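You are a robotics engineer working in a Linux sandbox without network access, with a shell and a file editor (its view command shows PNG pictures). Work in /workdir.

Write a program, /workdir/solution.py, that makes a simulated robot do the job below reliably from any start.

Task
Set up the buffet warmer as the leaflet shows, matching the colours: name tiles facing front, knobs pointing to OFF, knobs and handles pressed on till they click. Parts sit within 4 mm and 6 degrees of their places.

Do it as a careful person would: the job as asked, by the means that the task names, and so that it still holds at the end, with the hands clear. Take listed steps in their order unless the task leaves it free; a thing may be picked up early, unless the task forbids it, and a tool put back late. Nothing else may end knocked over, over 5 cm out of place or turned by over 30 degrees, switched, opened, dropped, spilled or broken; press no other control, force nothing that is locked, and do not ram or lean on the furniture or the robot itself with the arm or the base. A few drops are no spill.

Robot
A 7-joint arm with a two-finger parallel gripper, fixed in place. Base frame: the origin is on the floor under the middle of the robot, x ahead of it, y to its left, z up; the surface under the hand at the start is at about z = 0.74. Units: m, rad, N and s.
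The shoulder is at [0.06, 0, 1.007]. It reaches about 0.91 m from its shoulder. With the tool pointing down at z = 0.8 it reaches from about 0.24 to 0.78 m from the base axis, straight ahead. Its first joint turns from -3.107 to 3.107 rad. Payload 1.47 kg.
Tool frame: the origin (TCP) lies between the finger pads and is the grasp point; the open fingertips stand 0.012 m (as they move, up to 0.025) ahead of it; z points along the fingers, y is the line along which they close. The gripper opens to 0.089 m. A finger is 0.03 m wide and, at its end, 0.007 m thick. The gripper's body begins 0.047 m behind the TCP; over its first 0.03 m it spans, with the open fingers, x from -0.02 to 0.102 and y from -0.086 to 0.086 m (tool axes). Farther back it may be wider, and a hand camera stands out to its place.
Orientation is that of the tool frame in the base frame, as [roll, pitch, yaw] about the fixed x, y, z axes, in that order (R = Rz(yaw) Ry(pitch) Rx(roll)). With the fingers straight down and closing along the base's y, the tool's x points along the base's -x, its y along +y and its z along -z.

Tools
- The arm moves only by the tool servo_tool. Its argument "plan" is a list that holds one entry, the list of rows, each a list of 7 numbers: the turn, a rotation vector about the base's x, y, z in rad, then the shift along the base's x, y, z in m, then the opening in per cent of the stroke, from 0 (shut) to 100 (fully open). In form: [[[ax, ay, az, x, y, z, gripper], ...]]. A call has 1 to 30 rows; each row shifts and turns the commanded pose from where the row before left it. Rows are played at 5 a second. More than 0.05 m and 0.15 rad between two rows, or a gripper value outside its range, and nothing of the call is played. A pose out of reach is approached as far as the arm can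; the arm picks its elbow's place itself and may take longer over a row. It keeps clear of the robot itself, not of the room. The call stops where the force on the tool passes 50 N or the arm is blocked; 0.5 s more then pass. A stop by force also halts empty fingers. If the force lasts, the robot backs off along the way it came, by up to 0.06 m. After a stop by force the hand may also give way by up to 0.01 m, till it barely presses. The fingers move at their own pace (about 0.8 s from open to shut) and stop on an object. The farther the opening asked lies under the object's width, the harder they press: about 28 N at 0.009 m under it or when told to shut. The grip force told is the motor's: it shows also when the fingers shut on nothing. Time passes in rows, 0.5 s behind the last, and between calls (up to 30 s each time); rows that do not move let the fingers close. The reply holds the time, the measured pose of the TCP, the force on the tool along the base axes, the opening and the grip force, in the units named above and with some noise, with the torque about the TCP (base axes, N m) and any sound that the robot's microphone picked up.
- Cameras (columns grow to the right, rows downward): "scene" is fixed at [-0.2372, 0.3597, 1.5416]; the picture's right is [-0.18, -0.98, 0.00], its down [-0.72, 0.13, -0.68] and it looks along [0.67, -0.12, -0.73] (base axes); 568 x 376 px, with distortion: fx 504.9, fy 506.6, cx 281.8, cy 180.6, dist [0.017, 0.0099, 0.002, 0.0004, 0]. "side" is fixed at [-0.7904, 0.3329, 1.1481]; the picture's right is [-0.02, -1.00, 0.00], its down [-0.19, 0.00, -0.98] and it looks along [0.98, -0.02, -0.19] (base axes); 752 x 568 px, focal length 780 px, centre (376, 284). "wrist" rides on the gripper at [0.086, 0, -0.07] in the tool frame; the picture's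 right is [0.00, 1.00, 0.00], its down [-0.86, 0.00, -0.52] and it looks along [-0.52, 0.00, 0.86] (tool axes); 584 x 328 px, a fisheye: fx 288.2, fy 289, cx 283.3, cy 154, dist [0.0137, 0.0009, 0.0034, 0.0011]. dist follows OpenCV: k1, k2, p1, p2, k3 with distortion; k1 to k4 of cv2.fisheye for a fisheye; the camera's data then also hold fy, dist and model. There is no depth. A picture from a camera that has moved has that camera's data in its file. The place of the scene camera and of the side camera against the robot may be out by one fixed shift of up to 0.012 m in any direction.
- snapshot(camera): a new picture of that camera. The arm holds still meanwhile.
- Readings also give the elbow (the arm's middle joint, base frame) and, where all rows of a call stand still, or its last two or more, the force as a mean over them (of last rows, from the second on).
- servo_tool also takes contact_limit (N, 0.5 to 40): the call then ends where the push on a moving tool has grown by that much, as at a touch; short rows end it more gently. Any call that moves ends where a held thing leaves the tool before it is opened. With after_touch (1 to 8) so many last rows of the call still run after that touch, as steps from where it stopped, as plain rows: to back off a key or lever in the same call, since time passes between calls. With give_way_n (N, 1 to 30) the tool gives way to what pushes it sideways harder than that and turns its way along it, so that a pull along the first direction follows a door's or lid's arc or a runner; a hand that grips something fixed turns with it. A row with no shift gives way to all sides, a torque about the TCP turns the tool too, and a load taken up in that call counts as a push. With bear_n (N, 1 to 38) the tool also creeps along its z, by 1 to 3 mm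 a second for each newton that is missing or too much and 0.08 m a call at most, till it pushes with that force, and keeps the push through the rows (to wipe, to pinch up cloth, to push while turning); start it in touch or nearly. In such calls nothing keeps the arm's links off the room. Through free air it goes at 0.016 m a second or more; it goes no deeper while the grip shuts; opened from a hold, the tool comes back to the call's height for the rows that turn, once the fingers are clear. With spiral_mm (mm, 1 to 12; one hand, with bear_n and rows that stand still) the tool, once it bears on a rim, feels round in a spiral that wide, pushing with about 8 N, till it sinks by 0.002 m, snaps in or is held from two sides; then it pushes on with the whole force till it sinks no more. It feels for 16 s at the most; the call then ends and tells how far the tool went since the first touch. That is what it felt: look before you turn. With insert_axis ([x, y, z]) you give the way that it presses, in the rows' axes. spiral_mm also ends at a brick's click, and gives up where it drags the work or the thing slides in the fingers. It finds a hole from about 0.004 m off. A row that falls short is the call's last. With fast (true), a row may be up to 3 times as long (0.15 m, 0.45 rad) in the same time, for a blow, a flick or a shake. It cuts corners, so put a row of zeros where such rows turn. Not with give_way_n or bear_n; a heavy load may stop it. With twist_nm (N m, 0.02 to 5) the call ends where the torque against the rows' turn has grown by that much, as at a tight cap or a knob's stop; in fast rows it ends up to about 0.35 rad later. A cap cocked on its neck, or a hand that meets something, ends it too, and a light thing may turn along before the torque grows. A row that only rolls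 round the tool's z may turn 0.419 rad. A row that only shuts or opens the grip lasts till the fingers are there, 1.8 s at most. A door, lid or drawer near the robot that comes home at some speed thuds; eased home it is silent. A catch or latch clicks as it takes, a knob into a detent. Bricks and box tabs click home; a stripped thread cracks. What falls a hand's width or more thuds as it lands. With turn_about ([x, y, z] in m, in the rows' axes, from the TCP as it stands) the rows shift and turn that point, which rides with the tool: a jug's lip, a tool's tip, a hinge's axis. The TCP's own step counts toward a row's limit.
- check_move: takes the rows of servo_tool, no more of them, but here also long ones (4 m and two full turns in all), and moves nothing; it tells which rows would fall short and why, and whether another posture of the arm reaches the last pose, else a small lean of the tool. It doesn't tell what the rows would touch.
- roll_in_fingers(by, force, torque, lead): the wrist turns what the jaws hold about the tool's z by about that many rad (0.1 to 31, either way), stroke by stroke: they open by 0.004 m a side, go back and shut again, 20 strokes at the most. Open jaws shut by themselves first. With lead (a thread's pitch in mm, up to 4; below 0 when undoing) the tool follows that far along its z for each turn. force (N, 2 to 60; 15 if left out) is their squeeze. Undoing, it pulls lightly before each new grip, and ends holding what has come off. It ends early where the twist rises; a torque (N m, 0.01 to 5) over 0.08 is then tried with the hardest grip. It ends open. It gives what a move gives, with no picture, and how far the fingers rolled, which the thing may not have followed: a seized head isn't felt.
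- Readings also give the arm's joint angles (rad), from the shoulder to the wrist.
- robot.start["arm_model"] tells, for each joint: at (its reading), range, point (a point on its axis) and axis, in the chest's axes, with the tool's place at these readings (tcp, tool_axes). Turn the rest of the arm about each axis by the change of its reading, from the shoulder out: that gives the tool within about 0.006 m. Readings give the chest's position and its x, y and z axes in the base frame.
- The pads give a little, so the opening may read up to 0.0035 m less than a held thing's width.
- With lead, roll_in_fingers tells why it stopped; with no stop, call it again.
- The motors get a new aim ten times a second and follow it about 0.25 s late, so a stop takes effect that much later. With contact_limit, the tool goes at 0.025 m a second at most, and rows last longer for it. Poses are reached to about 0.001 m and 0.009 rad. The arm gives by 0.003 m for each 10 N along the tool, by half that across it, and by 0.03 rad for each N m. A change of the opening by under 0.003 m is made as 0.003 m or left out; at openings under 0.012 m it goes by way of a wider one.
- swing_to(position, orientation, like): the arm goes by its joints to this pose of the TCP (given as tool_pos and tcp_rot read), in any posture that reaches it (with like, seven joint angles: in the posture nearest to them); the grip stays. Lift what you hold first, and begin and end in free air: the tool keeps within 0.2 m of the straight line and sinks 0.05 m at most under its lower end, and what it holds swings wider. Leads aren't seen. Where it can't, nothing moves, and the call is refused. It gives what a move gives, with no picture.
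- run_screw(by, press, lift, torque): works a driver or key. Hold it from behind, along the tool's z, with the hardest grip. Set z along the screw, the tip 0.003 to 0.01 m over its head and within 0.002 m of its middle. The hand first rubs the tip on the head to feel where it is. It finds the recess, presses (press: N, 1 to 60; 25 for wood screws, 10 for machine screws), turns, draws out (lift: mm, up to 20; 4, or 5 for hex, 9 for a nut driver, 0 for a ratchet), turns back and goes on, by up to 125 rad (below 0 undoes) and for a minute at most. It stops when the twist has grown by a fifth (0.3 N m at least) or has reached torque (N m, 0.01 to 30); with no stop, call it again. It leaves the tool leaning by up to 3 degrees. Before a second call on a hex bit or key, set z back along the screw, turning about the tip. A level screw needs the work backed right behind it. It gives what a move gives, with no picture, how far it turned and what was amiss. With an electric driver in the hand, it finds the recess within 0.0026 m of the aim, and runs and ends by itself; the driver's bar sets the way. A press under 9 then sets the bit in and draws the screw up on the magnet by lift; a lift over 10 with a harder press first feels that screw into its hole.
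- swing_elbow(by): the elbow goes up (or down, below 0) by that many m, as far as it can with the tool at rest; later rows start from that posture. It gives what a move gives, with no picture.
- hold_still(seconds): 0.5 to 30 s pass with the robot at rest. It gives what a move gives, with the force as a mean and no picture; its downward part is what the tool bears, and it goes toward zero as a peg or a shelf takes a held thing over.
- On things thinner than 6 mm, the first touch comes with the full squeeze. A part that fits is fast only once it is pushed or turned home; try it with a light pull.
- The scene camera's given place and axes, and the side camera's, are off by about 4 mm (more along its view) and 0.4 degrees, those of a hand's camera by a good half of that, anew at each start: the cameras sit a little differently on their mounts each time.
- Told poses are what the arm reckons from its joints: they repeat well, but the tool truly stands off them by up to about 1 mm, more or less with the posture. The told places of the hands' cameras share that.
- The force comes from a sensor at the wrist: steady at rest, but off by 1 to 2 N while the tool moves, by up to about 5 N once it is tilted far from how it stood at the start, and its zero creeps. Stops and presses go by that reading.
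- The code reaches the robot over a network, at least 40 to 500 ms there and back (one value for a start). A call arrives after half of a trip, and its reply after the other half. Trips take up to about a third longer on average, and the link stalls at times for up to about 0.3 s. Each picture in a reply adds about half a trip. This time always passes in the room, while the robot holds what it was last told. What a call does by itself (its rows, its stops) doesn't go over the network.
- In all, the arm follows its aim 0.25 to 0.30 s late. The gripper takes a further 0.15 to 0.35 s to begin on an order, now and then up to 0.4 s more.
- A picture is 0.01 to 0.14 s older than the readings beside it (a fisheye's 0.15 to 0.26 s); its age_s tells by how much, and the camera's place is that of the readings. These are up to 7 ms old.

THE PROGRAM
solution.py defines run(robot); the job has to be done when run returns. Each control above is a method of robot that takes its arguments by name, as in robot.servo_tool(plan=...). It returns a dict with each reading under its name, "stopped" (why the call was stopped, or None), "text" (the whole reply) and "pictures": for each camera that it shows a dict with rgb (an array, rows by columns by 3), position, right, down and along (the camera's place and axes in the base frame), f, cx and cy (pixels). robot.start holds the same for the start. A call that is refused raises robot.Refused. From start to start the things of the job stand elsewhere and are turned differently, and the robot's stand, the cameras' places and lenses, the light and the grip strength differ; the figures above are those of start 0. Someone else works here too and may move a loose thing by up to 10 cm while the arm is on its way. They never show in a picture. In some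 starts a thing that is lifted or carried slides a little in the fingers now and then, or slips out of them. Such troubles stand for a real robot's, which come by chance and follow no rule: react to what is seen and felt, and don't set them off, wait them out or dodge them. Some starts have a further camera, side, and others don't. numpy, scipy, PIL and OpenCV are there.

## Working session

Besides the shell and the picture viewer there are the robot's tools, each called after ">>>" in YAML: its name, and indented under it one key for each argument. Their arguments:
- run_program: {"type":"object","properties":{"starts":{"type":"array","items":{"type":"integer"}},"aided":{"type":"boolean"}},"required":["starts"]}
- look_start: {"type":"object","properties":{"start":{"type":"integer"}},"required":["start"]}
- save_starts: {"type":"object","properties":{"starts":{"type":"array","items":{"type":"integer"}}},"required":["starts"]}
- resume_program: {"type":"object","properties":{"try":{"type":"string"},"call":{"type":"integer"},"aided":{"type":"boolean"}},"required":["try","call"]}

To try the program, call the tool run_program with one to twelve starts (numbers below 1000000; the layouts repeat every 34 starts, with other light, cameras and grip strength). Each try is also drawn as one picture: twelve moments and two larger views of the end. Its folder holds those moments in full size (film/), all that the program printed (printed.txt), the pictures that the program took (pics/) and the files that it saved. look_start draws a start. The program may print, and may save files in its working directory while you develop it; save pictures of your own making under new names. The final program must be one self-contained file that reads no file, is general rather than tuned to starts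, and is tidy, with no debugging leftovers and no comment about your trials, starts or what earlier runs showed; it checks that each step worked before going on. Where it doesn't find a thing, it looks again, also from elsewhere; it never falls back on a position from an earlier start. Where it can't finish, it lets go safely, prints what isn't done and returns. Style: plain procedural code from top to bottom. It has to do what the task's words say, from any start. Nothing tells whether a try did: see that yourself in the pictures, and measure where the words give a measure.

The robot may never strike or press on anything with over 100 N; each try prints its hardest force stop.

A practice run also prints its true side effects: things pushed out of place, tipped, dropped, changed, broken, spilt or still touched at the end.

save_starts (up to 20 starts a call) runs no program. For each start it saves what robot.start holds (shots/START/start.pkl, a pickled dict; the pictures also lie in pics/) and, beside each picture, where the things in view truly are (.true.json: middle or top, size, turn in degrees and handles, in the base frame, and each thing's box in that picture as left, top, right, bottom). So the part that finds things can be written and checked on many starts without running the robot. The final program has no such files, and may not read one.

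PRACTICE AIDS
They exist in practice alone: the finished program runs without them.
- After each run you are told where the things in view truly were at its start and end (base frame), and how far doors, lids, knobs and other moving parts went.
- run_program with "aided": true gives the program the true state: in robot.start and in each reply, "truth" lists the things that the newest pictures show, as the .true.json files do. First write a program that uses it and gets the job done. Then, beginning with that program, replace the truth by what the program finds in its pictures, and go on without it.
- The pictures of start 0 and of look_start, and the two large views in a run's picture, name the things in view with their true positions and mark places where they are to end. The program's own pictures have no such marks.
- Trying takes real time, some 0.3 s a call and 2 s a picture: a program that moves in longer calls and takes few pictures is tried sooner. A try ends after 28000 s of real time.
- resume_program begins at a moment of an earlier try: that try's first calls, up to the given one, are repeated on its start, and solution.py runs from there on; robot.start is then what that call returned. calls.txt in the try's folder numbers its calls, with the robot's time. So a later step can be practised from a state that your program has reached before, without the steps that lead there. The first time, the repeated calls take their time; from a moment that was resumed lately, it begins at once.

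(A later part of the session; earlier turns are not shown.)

```bash
cd /workdir && cat src/g_plan.py
```

```text
# ---------------------------------------------------------------- choosing a grip

def grip(point, closing, tilts, depth, width, lean=0, cost=0, rest=STANDING, loose=(0, 0)):
    """Ways to hold a part: aiming at a point of it, closing along some headings, with the hand tilted by some angles.

    The fingers' lowest corner is `depth` under the point; `lean` is the slope of the gripped wall. In mm and degrees.
    """
    poses = [pose(np.array(point) / 1000, (0, np.radians(lean), 0)) @ spin(np.radians(way - 90)) @ pose(turn=(0, np.pi + tilt, 0))
             @ pose((0, 0, (depth - 15.5 * abs(np.sin(tilt))) / np.cos(tilt) / 1000 - fingertip(width / 1000)))
             for way in closing for tilt in np.radians(tilts)]
    return [SimpleNamespace(tool=np.linalg.inv(rest) @ tool, width=width / 1000, cost=cost + 2 * (1 + tool[2, 2]), loose=loose)
            for tool in poses]


AROUND = range(0, 360, 15)
GRIPS = {
    "handle": [hold for x in (0, -15, 15) for hold in grip((x, 0, 40), (90, 270), range(-50, 51, 10), 19.5, 17, cost=abs(x) / 10)],
    "knob": grip((0, 0, 23), AROUND, range(-30, 31, 10), 19, 30) + grip((0, 0, 23), AROUND, (-15, 0, 15), 16, 30, cost=1),
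    "crock": grip((43.6, 0, 70), (0, 180), range(-45, 46, 15), 15, 7, lean=4),
    "lid": grip((0, 0, 45), (0,), range(-50, 51, 10), 23, 29),
    "tile": [hold for x in (0, -10, 10) for depth in (15, 8)
             for hold in grip((x, 0, 37), (90, 270), range(-40, 41, 10), depth, 6, cost=abs(x) / 25 + (15 - depth) / 8)]
            + grip((0, 0, 42), (0, 180), range(-50, 51, 10), 21, 44, cost=2),
    "spoon": grip((0, 0, 104), (0, 180), range(-60, 61, 10), 22, 34, loose=(0, 0.15)),
}
# A handle on its side is moved by its bar, and stood up by a leg, with one finger under the bar.
BAR_GRIPS = grip((0, -17, 9.5), (90, 270), range(-30, 31, 10), 6.5, 16, rest=ON_SIDE)
LEG_GRIPS = [hold for x in (-36, 36) for hold in grip((x, 0, 9.3), (0, 180), (-65, 65), 14.4, 18, loose=(0, 0.05))]
# The turns that leave a part the same, and how far it is lifted to come free of its seat.
SAME = {"handle": (0, 180), "knob": (0,), "crock": AROUND, "lid": AROUND, "tile": (0,), "spoon": (0,)}
LIFTS = {"handle": 0.022, "knob": 0.024, "crock": 0.062, "lid": 0.026, "tile": 0.026, "spoon": 0.05}
BACK_OFF = pose((0, 0, -0.07))
PLAY_TO_TAKE, PLAY_TO_LET_GO, HOVER = 0.012, 0.0055, 0.015


def same_poses(kind, where):
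    return [where @ spin(turn) for turn in np.radians(SAME[kind])]


def poses_to_take(part):
    """The poses in which a part may be gripped; the jaws can also roll a standing handle a little about its bar."""
    rolls = (0, -0.13, 0.13, -0.26, 0.26) if part.kind == "handle" and part.pose[2, 2] > 0.9 else (0,)
    return [T @ pose(0.04 * UP, (roll, 0, 0)) @ pose(-0.04 * UP) for roll in rolls for T in same_poses(part.kind, part.pose)]


def station(goal, q, lift, room, hand):
    """A tool pose with the postures back along the fingers and above it, or None if a way to them is not clear."""
    ways = follow(q, goal @ BACK_OFF), follow(q, shifted(goal, lift * UP))
    if any(way is None or clearance(way, room, hand, trust=2.5) < 0.001 for way in ways):
        return None
    return SimpleNamespace(tool=goal, back=ways[0][-1], above=ways[1][-1])


def plan_stops(part, grips, stops):
    """The grip that serves best at all stops, and a station for each; None if there is no such grip.

    A stop is a choice of poses for the part, the play that the fingers need, and a height that must be free above.
    The cost comes from the arm's strain, from the room around the hand and from a roll away from the first pose.
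    """
    room, weighed = obstacles(part), set()
    goals = [np.array([[T @ hold.tool for T in places] for hold in grips]) for places, _, _ in stops]
    q, costs = zip(*((q.reshape(len(grips), -1, 7), costs.reshape(len(grips), -1))
                     for q, costs in (postures(each.reshape(-1, 4, 4)) for each in goals)))
    for each, (places, _, _) in zip(costs, stops):
        each += [8 * abs(T[2, 1] - places[0][2, 1]) for T in places]
    while True:
        total = sum(each.min(1) for each in costs) + [hold.cost for hold in grips]
        best = total.argmin()
        if not np.isfinite(total[best]):
            return None
        picks = [(n, best, each[best].argmin()) for n, each in enumerate(costs)]
        hands = [hand_points(grips[best].width + play) for _, play, _ in stops]
        if not weighed.issuperset(picks):
            for n, _, k in set(picks) - weighed:
                free = clearance(q[n][best, k], room, hands[n], trust=2.5)
                costs[n][best, k] += 4 * ramp(free, 0.016, 0) ** 2 if free > 0.001 else np.inf
            weighed.update(picks)
            continue
        stations = [station(goals[n][best, k], q[n][best, k], stops[n][2], room, hands[n]) for n, _, k in picks]
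        if all(stations):
            return SimpleNamespace(part=part, grip=grips[best], stations=stations, cost=total[best])
        for n, _, k in picks:
            costs[n][best, k] += 0 if stations[n] else np.inf


def plan_move(part, grips, targets, starts=None):
    """How best to take a part where it is (or at one of the starts) and to set it down at one of the targets, or None."""
    lift = LIFTS[part.kind]
    return plan_stops(part, grips, [(starts or poses_to_take(part), PLAY_TO_TAKE, lift),
                                    (targets, PLAY_TO_LET_GO, lift + HOVER)])
```

```bash
cd /workdir && cat src/h_work.py
```

```text
# ---------------------------------------------------------------- taking

def middle(part):
    points = carry(part.pose, part_points(part.kind))
    return (points.min(0) + points.max(0)) / 2


def settle(goal):
    """Go to a pose close by, and take out what is left of the way after that."""
    for _ in range(2):
        step, turn = difference(S.tool, goal)
        if np.linalg.norm(step) > 0.0004 or np.linalg.norm(turn) > 0.004:
            arrived(glide(goal, pace=0.015, rest=1))


def shows(part, view):
    """How well a picture bears out both the ends and the sides of a part. A spoon's thin ends hardly show from above."""
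    along = unit(part.pose[:3, 0] * [1, 1, 0])
    ends, sides = borne_out(part, view, (along, -along, np.cross(UP, along), np.cross(along, UP))).reshape(2, 2).mean(1)
    return (ends + sides) / 2 if part.kind == "spoon" else min(ends, sides)


def measure(part, views):
    """Correct the pose of a part at rest by some pictures, the last of which must show it there."""
    starts = [part.pose @ pose((shift, 0, 0)) for shift in ((0, -0.004, 0.004) if part.kind == "handle" else (0,))]
    best_fit(part, views, starts, (0.004, 0.004, 0, 0, 0, 0.15 * (part.kind in LONG)), (12, 6, 3, 2))
    if shows(part, views[-1]) < 0.15:
        lose(part, "it is not where it was")


def examine(part):
    """Measure a part from close by. Returns the picture."""
    view = look(middle(part), 0.18, lean=0.6 * (part.kind in LONG and part.pose[2, 2] > 0.9))
    measure(part, [view])
    if part.kind == "knob" and not read_pointer(part, [view]):
        lose(part, "its pointer does not show")
    return view


def withdraw():
    """Open the fingers a little and draw them back."""
    if S.held is not None:
        S.held.pose, S.held = S.tool @ S.in_hand, None
    set_gap(max(S.gap, S.grip.width + PLAY_TO_LET_GO))
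    arrived(glide(S.tool @ BACK_OFF, pace=0.015, rest=1))


def take(plan, view):
    """Grip a part that was examined in a picture, and lift it."""
    part, station, S.grip = plan.part, plan.stations[0], plan.grip
    hold, planned = np.linalg.inv(part.pose) @ station.tool, part.pose
    set_gap(S.grip.width + PLAY_TO_TAKE)
    travel(station.tool @ BACK_OFF, station.back)
    measure(part, [view, snapshot()])
    if np.linalg.norm(difference(planned, part.pose)[0]) > 0.005:
        raise Failed("it has moved")
    settle(part.pose @ hold @ pose((0, 0, -0.045)))
    if not glide(part.pose @ hold, contact_limit=6)["stopped"]:
        settle(part.pose @ hold)
        set_gap(0)
    if S.opening > 0 or abs(S.gap - S.grip.width) > 0.004:
        withdraw()
        lose(part, "the fingers did not get hold of it")
    S.held, S.taken_from = part, part.pose
    S.in_hand = S.as_gripped = np.linalg.inv(S.grip.tool)
    if part.racked and not any(np.allclose(rack.pose, part.pose, atol=0.02) for rack in parts_of(part.kind + " rack", None)):
        S.things.append(new_thing(part.kind + " rack", part.pose))
    S.from_rack, part.racked = part.racked, False
    top = shifted(S.tool, LIFTS[part.kind] * UP)
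    stopped = any(glide(goal, pace, contact_limit=9)["stopped"] for goal, pace in ((shifted(S.tool, 0.005 * UP), 0.001), (top, 0.005)))
    check_grip()
    if stopped:
        withdraw()
        raise Failed("it does not come free")


# ---------------------------------------------------------------- setting down

# How far under the rim of its seat each part sits, and its play there.
FITS = {"handle": (0.009, 0.0015), "knob": (0.01, 0.0013), "crock": (0.045, 0.003), "lid": (0.006, 0.0025),
        "tile": (0.011, 0.002), "spoon": (0.034, 0.002)}
GIVE = 0.00015  # how far the arm gives sideways for each newton
# Where to feel for a seat, in steps of the play: at its middle, on its rim, at its middle again, then all around.
TAPS = [(0, 0), (0, 2.6), (0, 0)] + [(radius * np.cos(angle), radius * np.sin(angle)) for radius, count in ((1, 6), (1.9, 12), (2.8, 16))
                                     for angle in np.arange(count) * 2 * np.pi / count]


def measure_in_hand(view):
    """Find out how the held part lies between the fingers now: it may have slid toward their tips, or turned."""
    part, slides, supports = S.held, np.arange(-0.002, 0.026, 0.001), []
    for slide in slides:
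        part.pose = S.tool @ pose((0, 0, slide)) @ S.as_gripped
        ahead, behind = borne_out(part, view, (S.tool[:3, 2], -S.tool[:3, 2]))
        supports.append(0.75 * ahead + 0.25 * behind - 2 * abs(slide) - 0.05 * (abs(slide) > 0.0015))
    part.pose = S.tool @ pose((0, 0, max(slides[np.argmax(supports)], 0))) @ S.as_gripped
    up, (roll, twist) = part.pose[:3, 2], S.grip.loose
    pads = frame(carry(S.tool, np.array([0, 0, fingertip(S.gap) - 0.01])), up, np.cross(S.tool[:3, 1], up))
    fit(part, [view], (0.001, 0, 0.001, roll, 0.02, twist), (4, 3, 2), pads)
    S.in_hand = np.linalg.inv(S.tool) @ part.pose


def carry_over(targets):
    """Carry the held part to above one of some poses and measure it there. Returns that pose and the picture."""
    lift = LIFTS[S.held.kind] + HOVER
    hold = SimpleNamespace(tool=np.linalg.inv(S.as_gripped), width=S.grip.width, cost=0)
    plan = plan_stops(S.held, [hold], [(targets, PLAY_TO_LET_GO, lift)])
    if plan is None:
        raise Failed("the hand has no room at its place")
    travel(shifted(plan.stations[0].tool, lift * UP), plan.stations[0].above)
    view = snapshot()
    measure_in_hand(view)
    return plan.stations[0].tool @ S.as_gripped, view


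def touch_down(goal):
    """Bring the held part over a pose and lower it till it touches. Returns how far above that pose it then is."""
    tool = goal @ np.linalg.inv(S.in_hand)
    settle(shifted(tool, (S.tool[2, 3] - tool[2, 3]) * UP))
    glide(shifted(tool, -0.012 * UP), pace=0.002, contact_limit=3)
    check_grip()
    return S.tool[2, 3] - tool[2, 3]


def lower_into(seat):
    """Lower the held part into a seat, feeling around for it where it lands on the rim.

    A part that has slid in the fingers touches early. So it counts as in only when it is well under the least
    height that the rim can have, or under a height at which it has touched before.
    """
    depth, step = FITS[S.held.kind]
    rim = depth - ((S.tool @ S.as_gripped)[2, 3] - (S.tool @ S.in_hand)[2, 3])
    across = frame((0, 0, 0), UP, np.cross(S.tool[:3, 1], UP))
    for count, (x, y) in enumerate(TAPS):
        above = touch_down(shifted(seat, carry(across, step * np.array([x, y, 0]))))
        if above < rim - depth / 2:
            return
        rim = max(rim, above)
        clear = rim if count else max(rim, min(above, 0.015) + depth)
        arrived(glide(shifted(S.tool, (clear + 0.004 - above) * UP), rest=1))
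    raise Failed("it does not go into its seat")


def press(forces):
    """Press down ever harder till there is a click or the fingers slide, easing off the sideways push that comes with it."""
    start, zero, ease = S.tool[2, 3], S.force, np.zeros(6)
    for force in forces:
        play([ease / 2] * 2 + [np.zeros(6)] * 4, bear_n=force, insert_axis=[0, 0, -1])
        if S.clicked or S.tool[2, 3] < start - 0.005:
            break
        ease[3:5] = GIVE * (S.force - zero)[:2]
    if force > 5:
        play([np.zeros(6)] * 4, bear_n=2, insert_axis=[0, 0, -1])


def press_on_top(part):
    """Press a part home with the shut fingers."""
    set_gap(0)
    start, top = S.tool, part.pose[:3, 3] + 2 * (middle(part) - part.pose[:3, 3])
    edge = carry(S.tool, np.array([np.clip(-0.15 * S.tool[2, 0], -0.015, 0.015), 0, fingertip(0)]))
    settle(shifted(start, top - edge + 0.02 * UP))
    glide(shifted(start, top - edge - 0.005 * UP), pace=0.002, contact_limit=3)
    press((10, 16, 22, 28, 36))
    arrived(glide(shifted(S.tool, 0.02 * UP)))
    arrived(glide(start, rest=1))


def as_seen(seat, view):
    """Where a seat on the warmer is by a picture from close by, as far as that picture can be trusted."""
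    known = S.warmer.pose
    support = fit(S.warmer, [view], (0.0015, 0.0015, 0.0005, 0, 0, 0.003), (6, 3, 2))
    seen = between(known, S.warmer.pose, ramp(support, 0.5, 0.75))
    S.warmer.pose = between(known, seen, 0.3)
    return seen @ np.linalg.inv(known) @ seat


def sits(part, seat, views):
    """Measure a part that was set into a seat. Returns whether it sits there, straight and all the way down."""
    part.pose = seat
    wanted = middle(part)
    starts = [seat @ pose(turn=(lean, 0, 0)) for lean in ((0, -0.1, 0.1, -0.22, 0.22) if part.kind in ("tile", "spoon") else (0,))]
    support = best_fit(part, views, starts, (0.002, 0.002, 0.002, 0.04, 0.04, 0.06 * (part.kind in LONG)), (8, 4, 2), seat)
    return (support > 0.12 and np.linalg.norm(middle(part) - wanted) < 0.0038
            and np.linalg.norm(difference(seat, part.pose)[1]) < np.radians(5))


def put(place):
    """Set the held part into its place on the warmer and check that it sits there."""
    part = S.held
    seat = as_seen(*carry_over(same_poses(part.kind, S.warmer.pose @ place)))
    S.clicked = False
    lower_into(seat)
    press((8, 13, 17, 21, 25) if part.kind in CLICKING else (5,))
    withdraw()
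    part.pose = seat
    if part.kind in CLICKING and not S.clicked:
        press_on_top(part)
        if not S.clicked:
            raise Failed("it does not click")
    if not sits(part, seat, [snapshot()]) and part.kind not in CLICKING:
        raise Failed("it does not sit right")
    part.place = place


def put_back():
    """Put the held part back where it was taken."""
    part = S.held
    spot, _ = carry_over(same_poses(part.kind, S.taken_from))
    if S.from_rack:
        lower_into(spot)
    else:
        touch_down(spot)
    withdraw()
    part.racked = S.from_rack


def set_aside(part, grips, spots, drop=0.0):
    """Move a part to one of some spots, letting go of it `drop` above. Returns False if no grip serves for that."""
    view, targets = examine(part), [shifted(spot, drop * UP) for spot in spots]
    plan = plan_move(part, grips, targets)
    if plan is None:
        return False
    take(plan, view)
    target, _ = carry_over(targets)
    touch_down(target)
    arrived(glide(shifted(S.tool, 0.001 * UP)))
    withdraw()
    part.pose = shifted(target, -drop * UP)
    return True


def stand_up(handle):
    """Stand a handle that lies on its side between two wells of the warmer; lay it there first if it is hemmed in."""
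    spots = [S.warmer.pose @ pose((x, 0, 0.076), np.radians(turn) * UP) for x in (-0.0625, 0.0625) for turn in (90, 270)]
    standing = [spot @ spin(turn) for spot in spots for turn in (0, -0.3, 0.3)]
    if set_aside(handle, LEG_GRIPS, standing, drop=0.007):
        return
    plan = plan_move(handle, LEG_GRIPS, [shifted(spot, 0.007 * UP) for spot in standing], [spot @ ON_SIDE for spot in spots])
    if not (plan and set_aside(handle, BAR_GRIPS, [plan.stations[0].tool @ np.linalg.inv(plan.grip.tool)])
            and set_aside(handle, LEG_GRIPS, standing, drop=0.007)):
        raise Failed("it cannot be stood up")


# ---------------------------------------------------------------- the job

SEATS = {"knob": (30, -95, 32), "crock": (0, 0, 25), "lid": (0, 0, 95.5), "tile": (-27, -95, 32), "spoon": (0, 74, 40)}


def steps(order):
    """The kind, colour and place (in the warmer's frame) of each part, in the leaflet's order."""
    jobs = [("handle", None, pose((x, 0, 0.076), (0, 0, np.pi / 2))) for x in (-0.2, 0.2)]
    for kind, seat in SEATS.items():
        jobs += [(kind, colour if kind in ("crock", "tile", "spoon") else None, pose(np.add(seat, (x, 0, 0)) / 1000))
                 for x, colour in zip(WELLS, order)]
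    return jobs


def fetch(kind, colour, place):
    """Pick up a part for a place."""
    seat = S.warmer.pose @ place
    loose = sorted((part for part in parts_of(kind, colour) if part.place is None),
                   key=lambda part: np.linalg.norm(part.pose[:3, 3] - seat[:3, 3]))
    if not loose:
        raise Failed("it was not found")
    upright, targets = [part for part in loose if part.pose[2, 2] > 0.9], same_poses(kind, seat)
    part = (upright or loose)[0]
    if not upright:
        stand_up(part)
    elif len(upright) > 1 and np.linalg.norm(part.pose[:3, 3] - seat[:3, 3]) > 0.03:
        plans = [plan for plan in (plan_move(each, GRIPS[kind], targets) for each in upright) if plan]
        part = min(plans, key=lambda plan: plan.cost).part if plans else part
    view = examine(part)
    plan = plan_move(part, GRIPS[kind], targets)
    if plan is None:
        raise Failed("no grip reaches both it and its place")
    take(plan, view)


def let_go():
    """Put down what the hand holds: back where it was taken or, failing that, where it is."""
    for put_down in (put_back, lambda: (glide(shifted(S.tool, (TABLE_HEIGHT - S.tool[2, 3]) * UP), 0.005, contact_limit=4), withdraw())):
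        try:
            if S.held is not None:
                put_down()
        except Failed as why:
            print(f"putting down: {why}")


def do_step(kind, colour, place):
    """Bring a part to its place, starting over after a mishap. Returns whether it is there."""
    carried = 0
    for _ in range(5):
        try:
            if carried:
                check_warmer()
            if S.held is not None and carried > 1:
                S.grip.cost += 1
                put_back()
            if S.lost_at is not None:
                search_again()
            if S.held is None:
                carried = 0
                fetch(kind, colour, place)
            carried += 1
            put(place)
            return True
        except Failed as why:
            print(f"{colour or 'a'} {kind}: {why}")
    let_go()
    return False


def filled(place):
    return any(part.place is place for part in S.things)


def inspect():
    """Look over the lids, tiles and spoons on the warmer; those that do not sit right count as loose again."""
    views = [look(carry(S.warmer.pose, np.array([x, y, 0.08])), 0.27, lean)
             for x, y, lean in ((-0.12, -0.04, 0.5), (0.12, -0.04, 0.5), (0.1, 0.02, 0), (-0.1, 0.02, 0))]
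    for part in S.things:
        if part.place is not None and part.kind in ("lid", "tile", "spoon") and not sits(part, S.warmer.pose @ part.place, views):
            print(f"{part.colour or 'a'} {part.kind}: it no longer sits right")
            part.place = None


def run(robot):
    jobs, views = steps(COLOURS), begin(robot)
    home = S.tool, S.joints
    try:
        learn_parts(learn_scene(views))
        for _ in range(3):
            for number, (kind, colour, place) in enumerate(jobs):
                if not filled(place) and (kind != "lid" or filled(jobs[number - len(WELLS)][2])):
                    if not do_step(kind, colour, place) and STOP_EARLY:
                        return
            inspect()
            if all(filled(place) for _, _, place in jobs):
                break
        travel(*home)
    except (Failed, robot.Refused) as why:
        print(f"stopped: {why}")
        let_go()
    missing = [f"{colour or 'a'} {kind}" for kind, colour, place in jobs if not filled(place)]
    print("not done: " + ", ".join(missing) if missing else "the warmer is set up")
```

```bash
cd /workdir && cat src/c_cam.py src/d_fit.py
```

```text
# ---------------------------------------------------------------- cameras

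def camera_pose(picture):
    """The camera's told pose: x to the picture's right, y down, z along the view."""
    return frame(picture["position"], picture["along"], np.array(picture["right"], float))


def ramp(x, zero, one):
    return np.clip((x - zero) / (one - zero), 0, 1)


def paint_maps(rgb, white):
    """For each of PAINTS, how well each pixel agrees with it (0 to 1). `white` is the colour of the steel top."""
    r, g, b = np.moveaxis(cv2.GaussianBlur(rgb.astype(np.float32), (0, 0), 0.8) / white + 0.03, -1, 0)
    red, blue = np.log(r / g), np.log(b / g)
    neutral = ramp(abs(red + blue), 0.35, 0.15)
    grey = ramp(red - blue, 0.4, 0.18) * neutral
    maps = (ramp(blue, -0.62, -1.0) * ramp(abs(red - 0.22), 0.35, 0.2), ramp(red + blue, 0.27, 0.55) * ramp(red, 0.2, 0.4),
            ramp(red, -0.06, -0.28) * ramp(blue, -0.05, -0.25), grey * ramp(g, 0.42, 0.62),
            np.maximum(grey * ramp(g, 0.85, 0.6), ramp(r + g + b, 0.75, 0.5)), grey,
            ramp(red - blue, 0.25, 0) * neutral * (1 - 0.5 * ramp(g, 0.6, 0.85)),
            ramp(red - blue, 0.18, 0.4) * ramp(abs(red + blue - 0.05), 0.35, 0.2) * ramp(g, 0.9, 0.65))
    return {paint: values.astype(np.float32) for paint, values in zip(PAINTS, maps)}


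def new_view(picture, on_hand):
    """A picture with its camera's data and with what the hand hides in it."""
    view = SimpleNamespace(rgb=picture["rgb"], told=camera_pose(picture), on_hand=on_hand, tool=S.tool,
                           focus=np.array([picture["f"], picture.get("fy", picture["f"])]),
                           centre=np.array([picture["cx"], picture["cy"]]), dist=picture.get("dist", np.zeros(5)),
                           fisheye=picture.get("model") == "fisheye", gap=S.gap)
    return prepared(view)


def prepared(view):
    rgb = view.rgb
    pixels = rgb.reshape(-1, 3)
    rank = np.argsort(pixels[:, 1])
    bright = pixels[rank[int(0.75 * len(rank)):int(0.95 * len(rank))]].mean(0) / 1.22
    view.white = S.white if view.on_hand and S.white is not None else bright
    view.smooth = cv2.GaussianBlur(rgb.astype(np.float32), (0, 0), 0.6) / np.float32(view.white)
    view.paint = paint_maps(rgb, view.white)
    view.fingers = solids([(view.tool, [("box", 1000 * np.array(centre), 1000 * np.array(half))
                                        for centre, half in finger_boxes(view.gap)])])
    view.lit = np.zeros(rgb.shape[:2], np.uint8)
    view.lit[3:-3, 3:-3] = 1
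    if view.fisheye:
        columns, rows = np.meshgrid(np.arange(rgb.shape[1]), np.arange(rgb.shape[0]))
        view.lit[np.hypot(columns - view.centre[0], rows - view.centre[1]) > 1.03 * view.focus[0]] = 0
    view.open = view.lit.copy()
    for T, half in zip(view.fingers.poses, view.fingers.halves):
        corners = project(view, carry(T, box_points((0, 0, 0), half + 0.001, 0.02)))
        cv2.fillConvexPoly(view.open, cv2.convexHull(corners.astype(np.int32)), 0)
    return view


def eye(view):
    """The camera's true pose, as far as it is known."""
    return view.told @ S.mount_error if view.on_hand else view.told


def project(view, points):
    """Pixels (column, row) of points."""
    T, k = eye(view), view.dist
    x, y, z = np.moveaxis((points - T[:3, 3]) @ T[:3, :3], -1, 0)
    if view.fisheye:
        radius = np.hypot(x, y) + 1e-12
        angle = np.arctan2(radius, z)
        scale = angle * np.polyval([k[3], k[2], k[1], k[0], 1], angle ** 2) / radius
        a, b = x * scale, y * scale
    else:
        x, y = x / np.maximum(z, 0.01), y / np.maximum(z, 0.01)
        r2 = np.minimum(x * x + y * y, 4)
        scale = np.polyval([k[4], k[1], k[0], 1], r2)
        a = x * scale + 2 * k[2] * x * y + k[3] * (r2 + 2 * x * x)
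        b = y * scale + 2 * k[3] * x * y + k[2] * (r2 + 2 * y * y)
    return np.stack([a, b], -1) * view.focus + view.centre


def sample(image, pixels):
    """The values of an image at a 2D array of pixels."""
    return cv2.remap(image, pixels.astype(np.float32), None, cv2.INTER_LINEAR)


def snapshot(camera="wrist"):
    return new_view(S.robot.snapshot(camera=camera)["pictures"][camera], camera == "wrist")


def look(target, distance, lean=0.0, roll=0.0):
    """Take a picture of a point from about a distance, looking down and to the back by about `lean`.

    The point shows above the middle of the picture, clear of the fingers.
    """
    goals, costs = [], []
    for more_lean in (0, 0.2, 0.4, 0.6, -0.25):
        for more_roll in (0, -0.4, 0.4, -0.9, 0.9, -1.5, 1.5, np.pi):
            for further in (1, 1.25, 1.65):
                outward = unit((target - S.shoulder) * [1, 1, 0])
                sight = unit(np.tan(lean) * S.back + np.tan(more_lean) * outward - UP)
                camera = frame(target - further * distance * sight, sight, np.cross(S.back, UP))
                goals.append(camera @ spin(roll + more_roll) @ pose(turn=(-0.18, 0, 0)) @ np.linalg.inv(S.mount))
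                costs.append(3 * abs(more_lean) + 1.6 * abs(more_roll) ** 0.5 + 4 * (further - 1))
    q, strains = postures(goals)
    costs, room, hand = strains + costs, obstacles(), hand_and_load()
    for k in np.argsort(costs):
        if strains[k] < 5 and clearance(q[k], room, hand) > 0.035:
            try:
                travel(goals[k], q[k])
                return snapshot()
            except Failed:
                continue
    raise Failed("there is no place to look from")



# ---------------------------------------------------------------- fitting shapes to pictures

def crossed(points, camera, room, grow=0.0, beyond=False):
    """Which sight lines pass through a solid between the camera and their points (or also beyond them)."""
    halves = np.maximum(room.halves + grow, 1e-6)[:, None]
    start = (camera - room.poses[:, None, :3, 3]) @ room.poses[:, :3, :3] / halves
    along = (points - camera) @ room.poses[:, :3, :3] / halves + 1e-12
    first, last = (-np.sign(along) - start) / along, (np.sign(along) - start) / along
    rounded = np.column_stack([room.discs | room.bowls] * 2 + [room.bowls])[:, None]
    a, b = (along * along * rounded).sum(2) + 1e-12, (along * start * rounded).sum(2)
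    square = b * b - a * ((start * start * rounded).sum(2) - 1)
    root = np.sqrt(np.maximum(square, 0))
    first, last = np.maximum(first.max(2), (-b - root) / a), np.minimum(last.min(2), (-b + root) / a)
    return ((first < last) & (last > 0) & (beyond | (first < 1))).any(0)


def edges(shapes, camera, spacing):
    """Points and tangents along the edges and the outlines of solids, seen from a camera in their frame."""
    points, tangents = [], []

    def line(a, b):
        count = max(int(np.linalg.norm(b - a) / spacing), 2)
        points.append(a + np.outer((np.arange(count) + 0.5) / count, b - a))
        tangents.append(np.tile(b - a, (count, 1)))

    def ellipse(middle, a, b):
        count = max(int(np.pi * (np.linalg.norm(a) + np.linalg.norm(b)) / spacing), 16)
        angles = np.arange(count) * 2 * np.pi / count
        points.append(middle + np.outer(np.cos(angles), a) + np.outer(np.sin(angles), b))
        tangents.append(np.outer(np.cos(angles), b) - np.outer(np.sin(angles), a))

    for form, centre, half in shapes:
        centre, (x, y, z) = np.array(centre) / 1000, np.diag(half) / 1000
        levels = (centre + z, centre - z) if half[2] else (centre,)
        if form == "box":
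            for a, b in ((x, y), (y, -x), (-x, -y), (-y, x)):
                for level in levels:
                    line(level + a - b, level + a + b)
                if half[2]:
                    line(centre + a + b - z, centre + a + b + z)
        elif form == "disc":
            for level in levels:
                ellipse(level, x, y)
            to_camera = camera - centre
            opening = np.arccos(min(x[0] / np.hypot(*to_camera[:2]), 1))
            for angle in (heading(to_camera) - opening, heading(to_camera) + opening) if half[2] else ():
                side = centre + x * np.cos(angle) + y * np.sin(angle)
                line(side - z, side + z)
        else:
            sizes = np.array(half) / 1000
            sight = frame((0, 0, 0), (camera - centre) / sizes, np.array([1.0, 0.1, 0.1]))
            ellipse(centre, sight[:3, 0] * sizes, sight[:3, 1] * sizes)
    return np.vstack(points), unit(np.vstack(tangents))


def occluders(thing):
    bodies = [(other.pose, shapes_of(other)) for other in S.things if other is not thing and other.kind not in ("table", "unseen")]
    floor = np.eye(4), [("box", (0, 0, 0), (1, 1, 1))]
    return solids([floor, (thing.pose, shapes_of(thing)[len(SHAPES[thing.kind]):]), *bodies])


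def silhouette(thing, view, others):
    """For each paint of a thing, the visible points of its outline (own frame) and their outward directions."""
    camera = eye(view)[:3, 3]
    local = carry(np.linalg.inv(thing.pose), camera)
    body = solids([(thing.pose, SHAPES[thing.kind])])
    for paint, _, rounding, shapes in LOOKS[thing.kind]:
        shapes = [(form, centre, np.subtract(half, rounding)) for form, centre, half in shapes]
        points, tangents = edges(shapes, local, max(4 * np.linalg.norm(local) / view.focus[0], 0.002))
        across, own = unit(np.cross(tangents, points - local)), solids([(np.eye(4), shapes)])
        left, right = (crossed(points + side * across, local, own, beyond=True) for side in (3e-4, -3e-4))
        outward = (across * np.where(left, -1, 1)[:, None])[left != right]
        if not len(outward):
            continue
        points = points[left != right] + outward * rounding / 1000
        placed = carry(thing.pose, points)
        keep = sample(view.lit, project(view, placed)[None])[0] > 0
        keep &= ~(crossed(placed, camera, view.fingers, 0.001) | crossed(placed, camera, body, -0.003)
                  | crossed(placed + 0.003 * unit(camera - placed), camera, others))
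        if keep.any():
            yield thing.colour if paint == "own" else paint, points[keep], outward[keep]


def find_edges(view, paint, points, outward, reach):
    """Search the picture across an outline. Returns where its edge is, its normals, and how sure each point is."""
    pixels = project(view, points)
    tangents = unit(project(view, points + 1e-4 * np.cross(outward, unit(points - eye(view)[:3, 3]))) - pixels)
    normals = tangents[:, ::-1] * [1, -1]
    normals *= np.sign(((project(view, points + 1e-4 * outward) - pixels) * normals).sum(1))[:, None]
    steps = np.arange(-reach - 3, reach + 3.1, 0.5)
    lines = [pixels[:, None] + steps[:, None] * normals[:, None] + aside * tangents[:, None] for aside in (-1.3, 0, 1.3)]
    colour = np.mean([sample(view.smooth, line) for line in lines], 0)
    painted = np.mean([sample(view.paint[paint], line) for line in lines], 0)
    slope = np.linalg.norm(colour[:, 8:-4] - colour[:, 4:-8] + colour[:, 7:-5] - colour[:, 5:-7], axis=2)
    inside = np.maximum(painted[:, :-12], painted[:, 2:-10])
    outside = np.minimum(painted[:, 12:], painted[:, 10:-2])
    steps, rows = steps[6:-6], np.arange(len(points))
    peak = (slope[:, 1:-1] >= slope[:, :-2]) & (slope[:, 1:-1] > slope[:, 2:])
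    merit = (np.minimum(slope, 0.5) ** 0.5 * (0.1 + inside) * (1.25 - outside) * np.exp(-0.5 * (steps / reach) ** 2))
    k = np.argmax(merit[:, 1:-1] * peak, 1) + 1
    before, at, after = slope[rows, k - 1], slope[rows, k], slope[rows, k + 1]
    offset = steps[k] + np.clip(0.25 * (before - after) / np.minimum(before - 2 * at + after, -1e-6), -0.5, 0.5)
    sure = peak[rows, k - 1] * ramp(at, 0.05, 0.15) * inside[rows, k] * (1 - 0.5 * outside[rows, k])
    return pixels + offset[:, None] * normals, normals, sure


def fit(thing, views, spread, reaches=(8, 4, 2), about=None, calibrate=False):
    """Move a thing's pose till its outline lies on the edges in the views.

    `spread` is how far it may be off: shifts along and turns about the axes of the pose `about` (the base axes
    at the thing, if left out). With `calibrate` the hand camera's mounting is corrected as well.
    Returns the share of the outline that the pictures bear out.
    """
    start, mount = thing.pose, S.mount_error
    others, about = occluders(thing), pose(start[:3, 3]) if about is None else about
    spread = np.r_[spread, np.array([0.003, 0.003, 0.006] + [0.006] * 3) * calibrate]
    free, x = np.flatnonzero(spread), np.zeros(12)

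    def apply(x):
        thing.pose = about @ pose(x[:3], x[3:6]) @ np.linalg.inv(about) @ start
        S.mount_error = mount @ pose(x[6:9], x[9:])

    def misses(x):
        apply(x)
        return np.concatenate([((project(view, carry(thing.pose, points)) - pixels) * normals).sum(1)
                               for view, points, pixels, normals, _ in found])

    for reach in reaches:
        found = [(view, points, *find_edges(view, paint, carry(thing.pose, points), outward @ thing.pose[:3, :3].T, reach))
                 for view in views for paint, points, outward in silhouette(thing, view, others)]
        if sum(len(entry[1]) for entry in found) < 12:
            return 0.0
        sure, miss = np.concatenate([entry[4] for entry in found]), misses(x)
        worth = min(25 * len(views) / len(miss), 1)  # neighbouring points err alike
        J = np.column_stack([(misses(x + 1e-5 * np.eye(12)[k]) - miss) / 1e-5 for k in free])
        step, prior = np.zeros(len(free)), 1 / spread[free] ** 2
        for width in np.array([1, 0.5, 0.25, 0.25, 0.25]) * reach:
            weights = worth * sure / (1 + ((miss + J @ step) / width) ** 2) ** 2
            step = -np.linalg.solve(J.T @ (weights[:, None] * J) + np.diag(prior), J.T @ (weights * miss) + prior * x[free])
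        x[free] += step
        miss = misses(x)
    return float(np.mean(sure * np.exp(-0.5 * miss ** 2)))


def best_fit(thing, views, starts, *options):
    """Fit a thing from each of some poses on and keep the best outcome; in doubt, that from the first."""
    found = []
    for count, thing.pose in enumerate(starts):
        found.append((fit(thing, views, *options) - 0.03 * (count > 0), thing.pose))
    support, thing.pose = max(found, key=lambda entry: entry[0])
    return support


def borne_out(thing, view, directions):
    """For each of some directions, how well a picture bears out the part of a thing's outline that faces that way."""
    total, count = np.full(len(directions), 0.15), 0.5  # what does not show at all is neither borne out nor refuted
    for paint, points, outward in silhouette(thing, view, occluders(thing)):
        points, outward = carry(thing.pose, points), outward @ thing.pose[:3, :3].T
        pixels, _, sure = find_edges(view, paint, points, outward, 3)
        weights = np.maximum(np.array(directions) @ outward.T, 0) ** 2
        total += weights @ (sure * np.exp(-((pixels - project(view, points)) ** 2).sum(1) / 12))
        count += weights.sum(1)
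    return total / count


def paint_at(paint, points, views):
    """How well some points agree with a paint, in the mean over the views that show them."""
    count, total = 1e-6, 0.0
    for view in views:
        pixels = project(view, points.reshape(1, -1, 3))
        shown = sample(view.open, pixels)
        count, total = count + shown, total + shown * sample(view.paint[paint], pixels)
    return (total / count).reshape(points.shape[:-1])


def colour_of(thing, views):
    points = carry(thing.pose, part_points(thing.kind))
    return max(COLOURS, key=lambda colour: paint_at(colour, points, views).mean())


def read_pointer(knob, views):
    """Turn a knob's pose so that its y axis follows the red pointer. Returns whether the pointer was seen."""
    x, y = np.meshgrid(*[np.linspace(-0.013, 0.013, 66)] * 2)
    top, radius = carry(knob.pose, np.stack([x, y, 0 * x + 0.0202], -1)), np.hypot(x, y)
    count, redness = 1e-6, 0.0
    for view in views:
        pixels = project(view, top)
        shown = sample(view.open, pixels) * (unit(eye(view)[:3, 3] - top[33, 33]) @ knob.pose[:3, 2]) ** 2
        red, green, blue = np.moveaxis(sample(view.smooth, pixels), -1, 0)
        count, redness = count + shown, redness + shown * (2 * red - green - blue) / (red + green + blue + 0.1)
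    redness = np.where(radius < 0.0125, redness / count, 0)
    redness = np.maximum(redness - np.median(redness[radius < 0.0125]), 0)
    spots = np.column_stack([x.ravel(), y.ravel()])
    bearing = redness.ravel() ** 2 @ unit(spots)
    weights = (ramp(redness, 0.2 * redness.max(), 0.5 * redness.max()) * (radius > 0.003)).ravel()
    weights *= (spots @ unit(bearing) > 0) & (abs(spots @ unit(bearing[::-1] * [1, -1])) < 0.0045)
    if redness.max() < 0.08 or not weights.any():
        return False
    middle = np.average(spots, 0, weights)
    lengthwise = np.linalg.eigh(np.cov(spots.T, aweights=weights, bias=True))[1][:, 1]
    knob.pose = knob.pose @ spin(heading(unit(middle) + lengthwise * np.sign(lengthwise @ middle)) - np.pi / 2)
    return True
```

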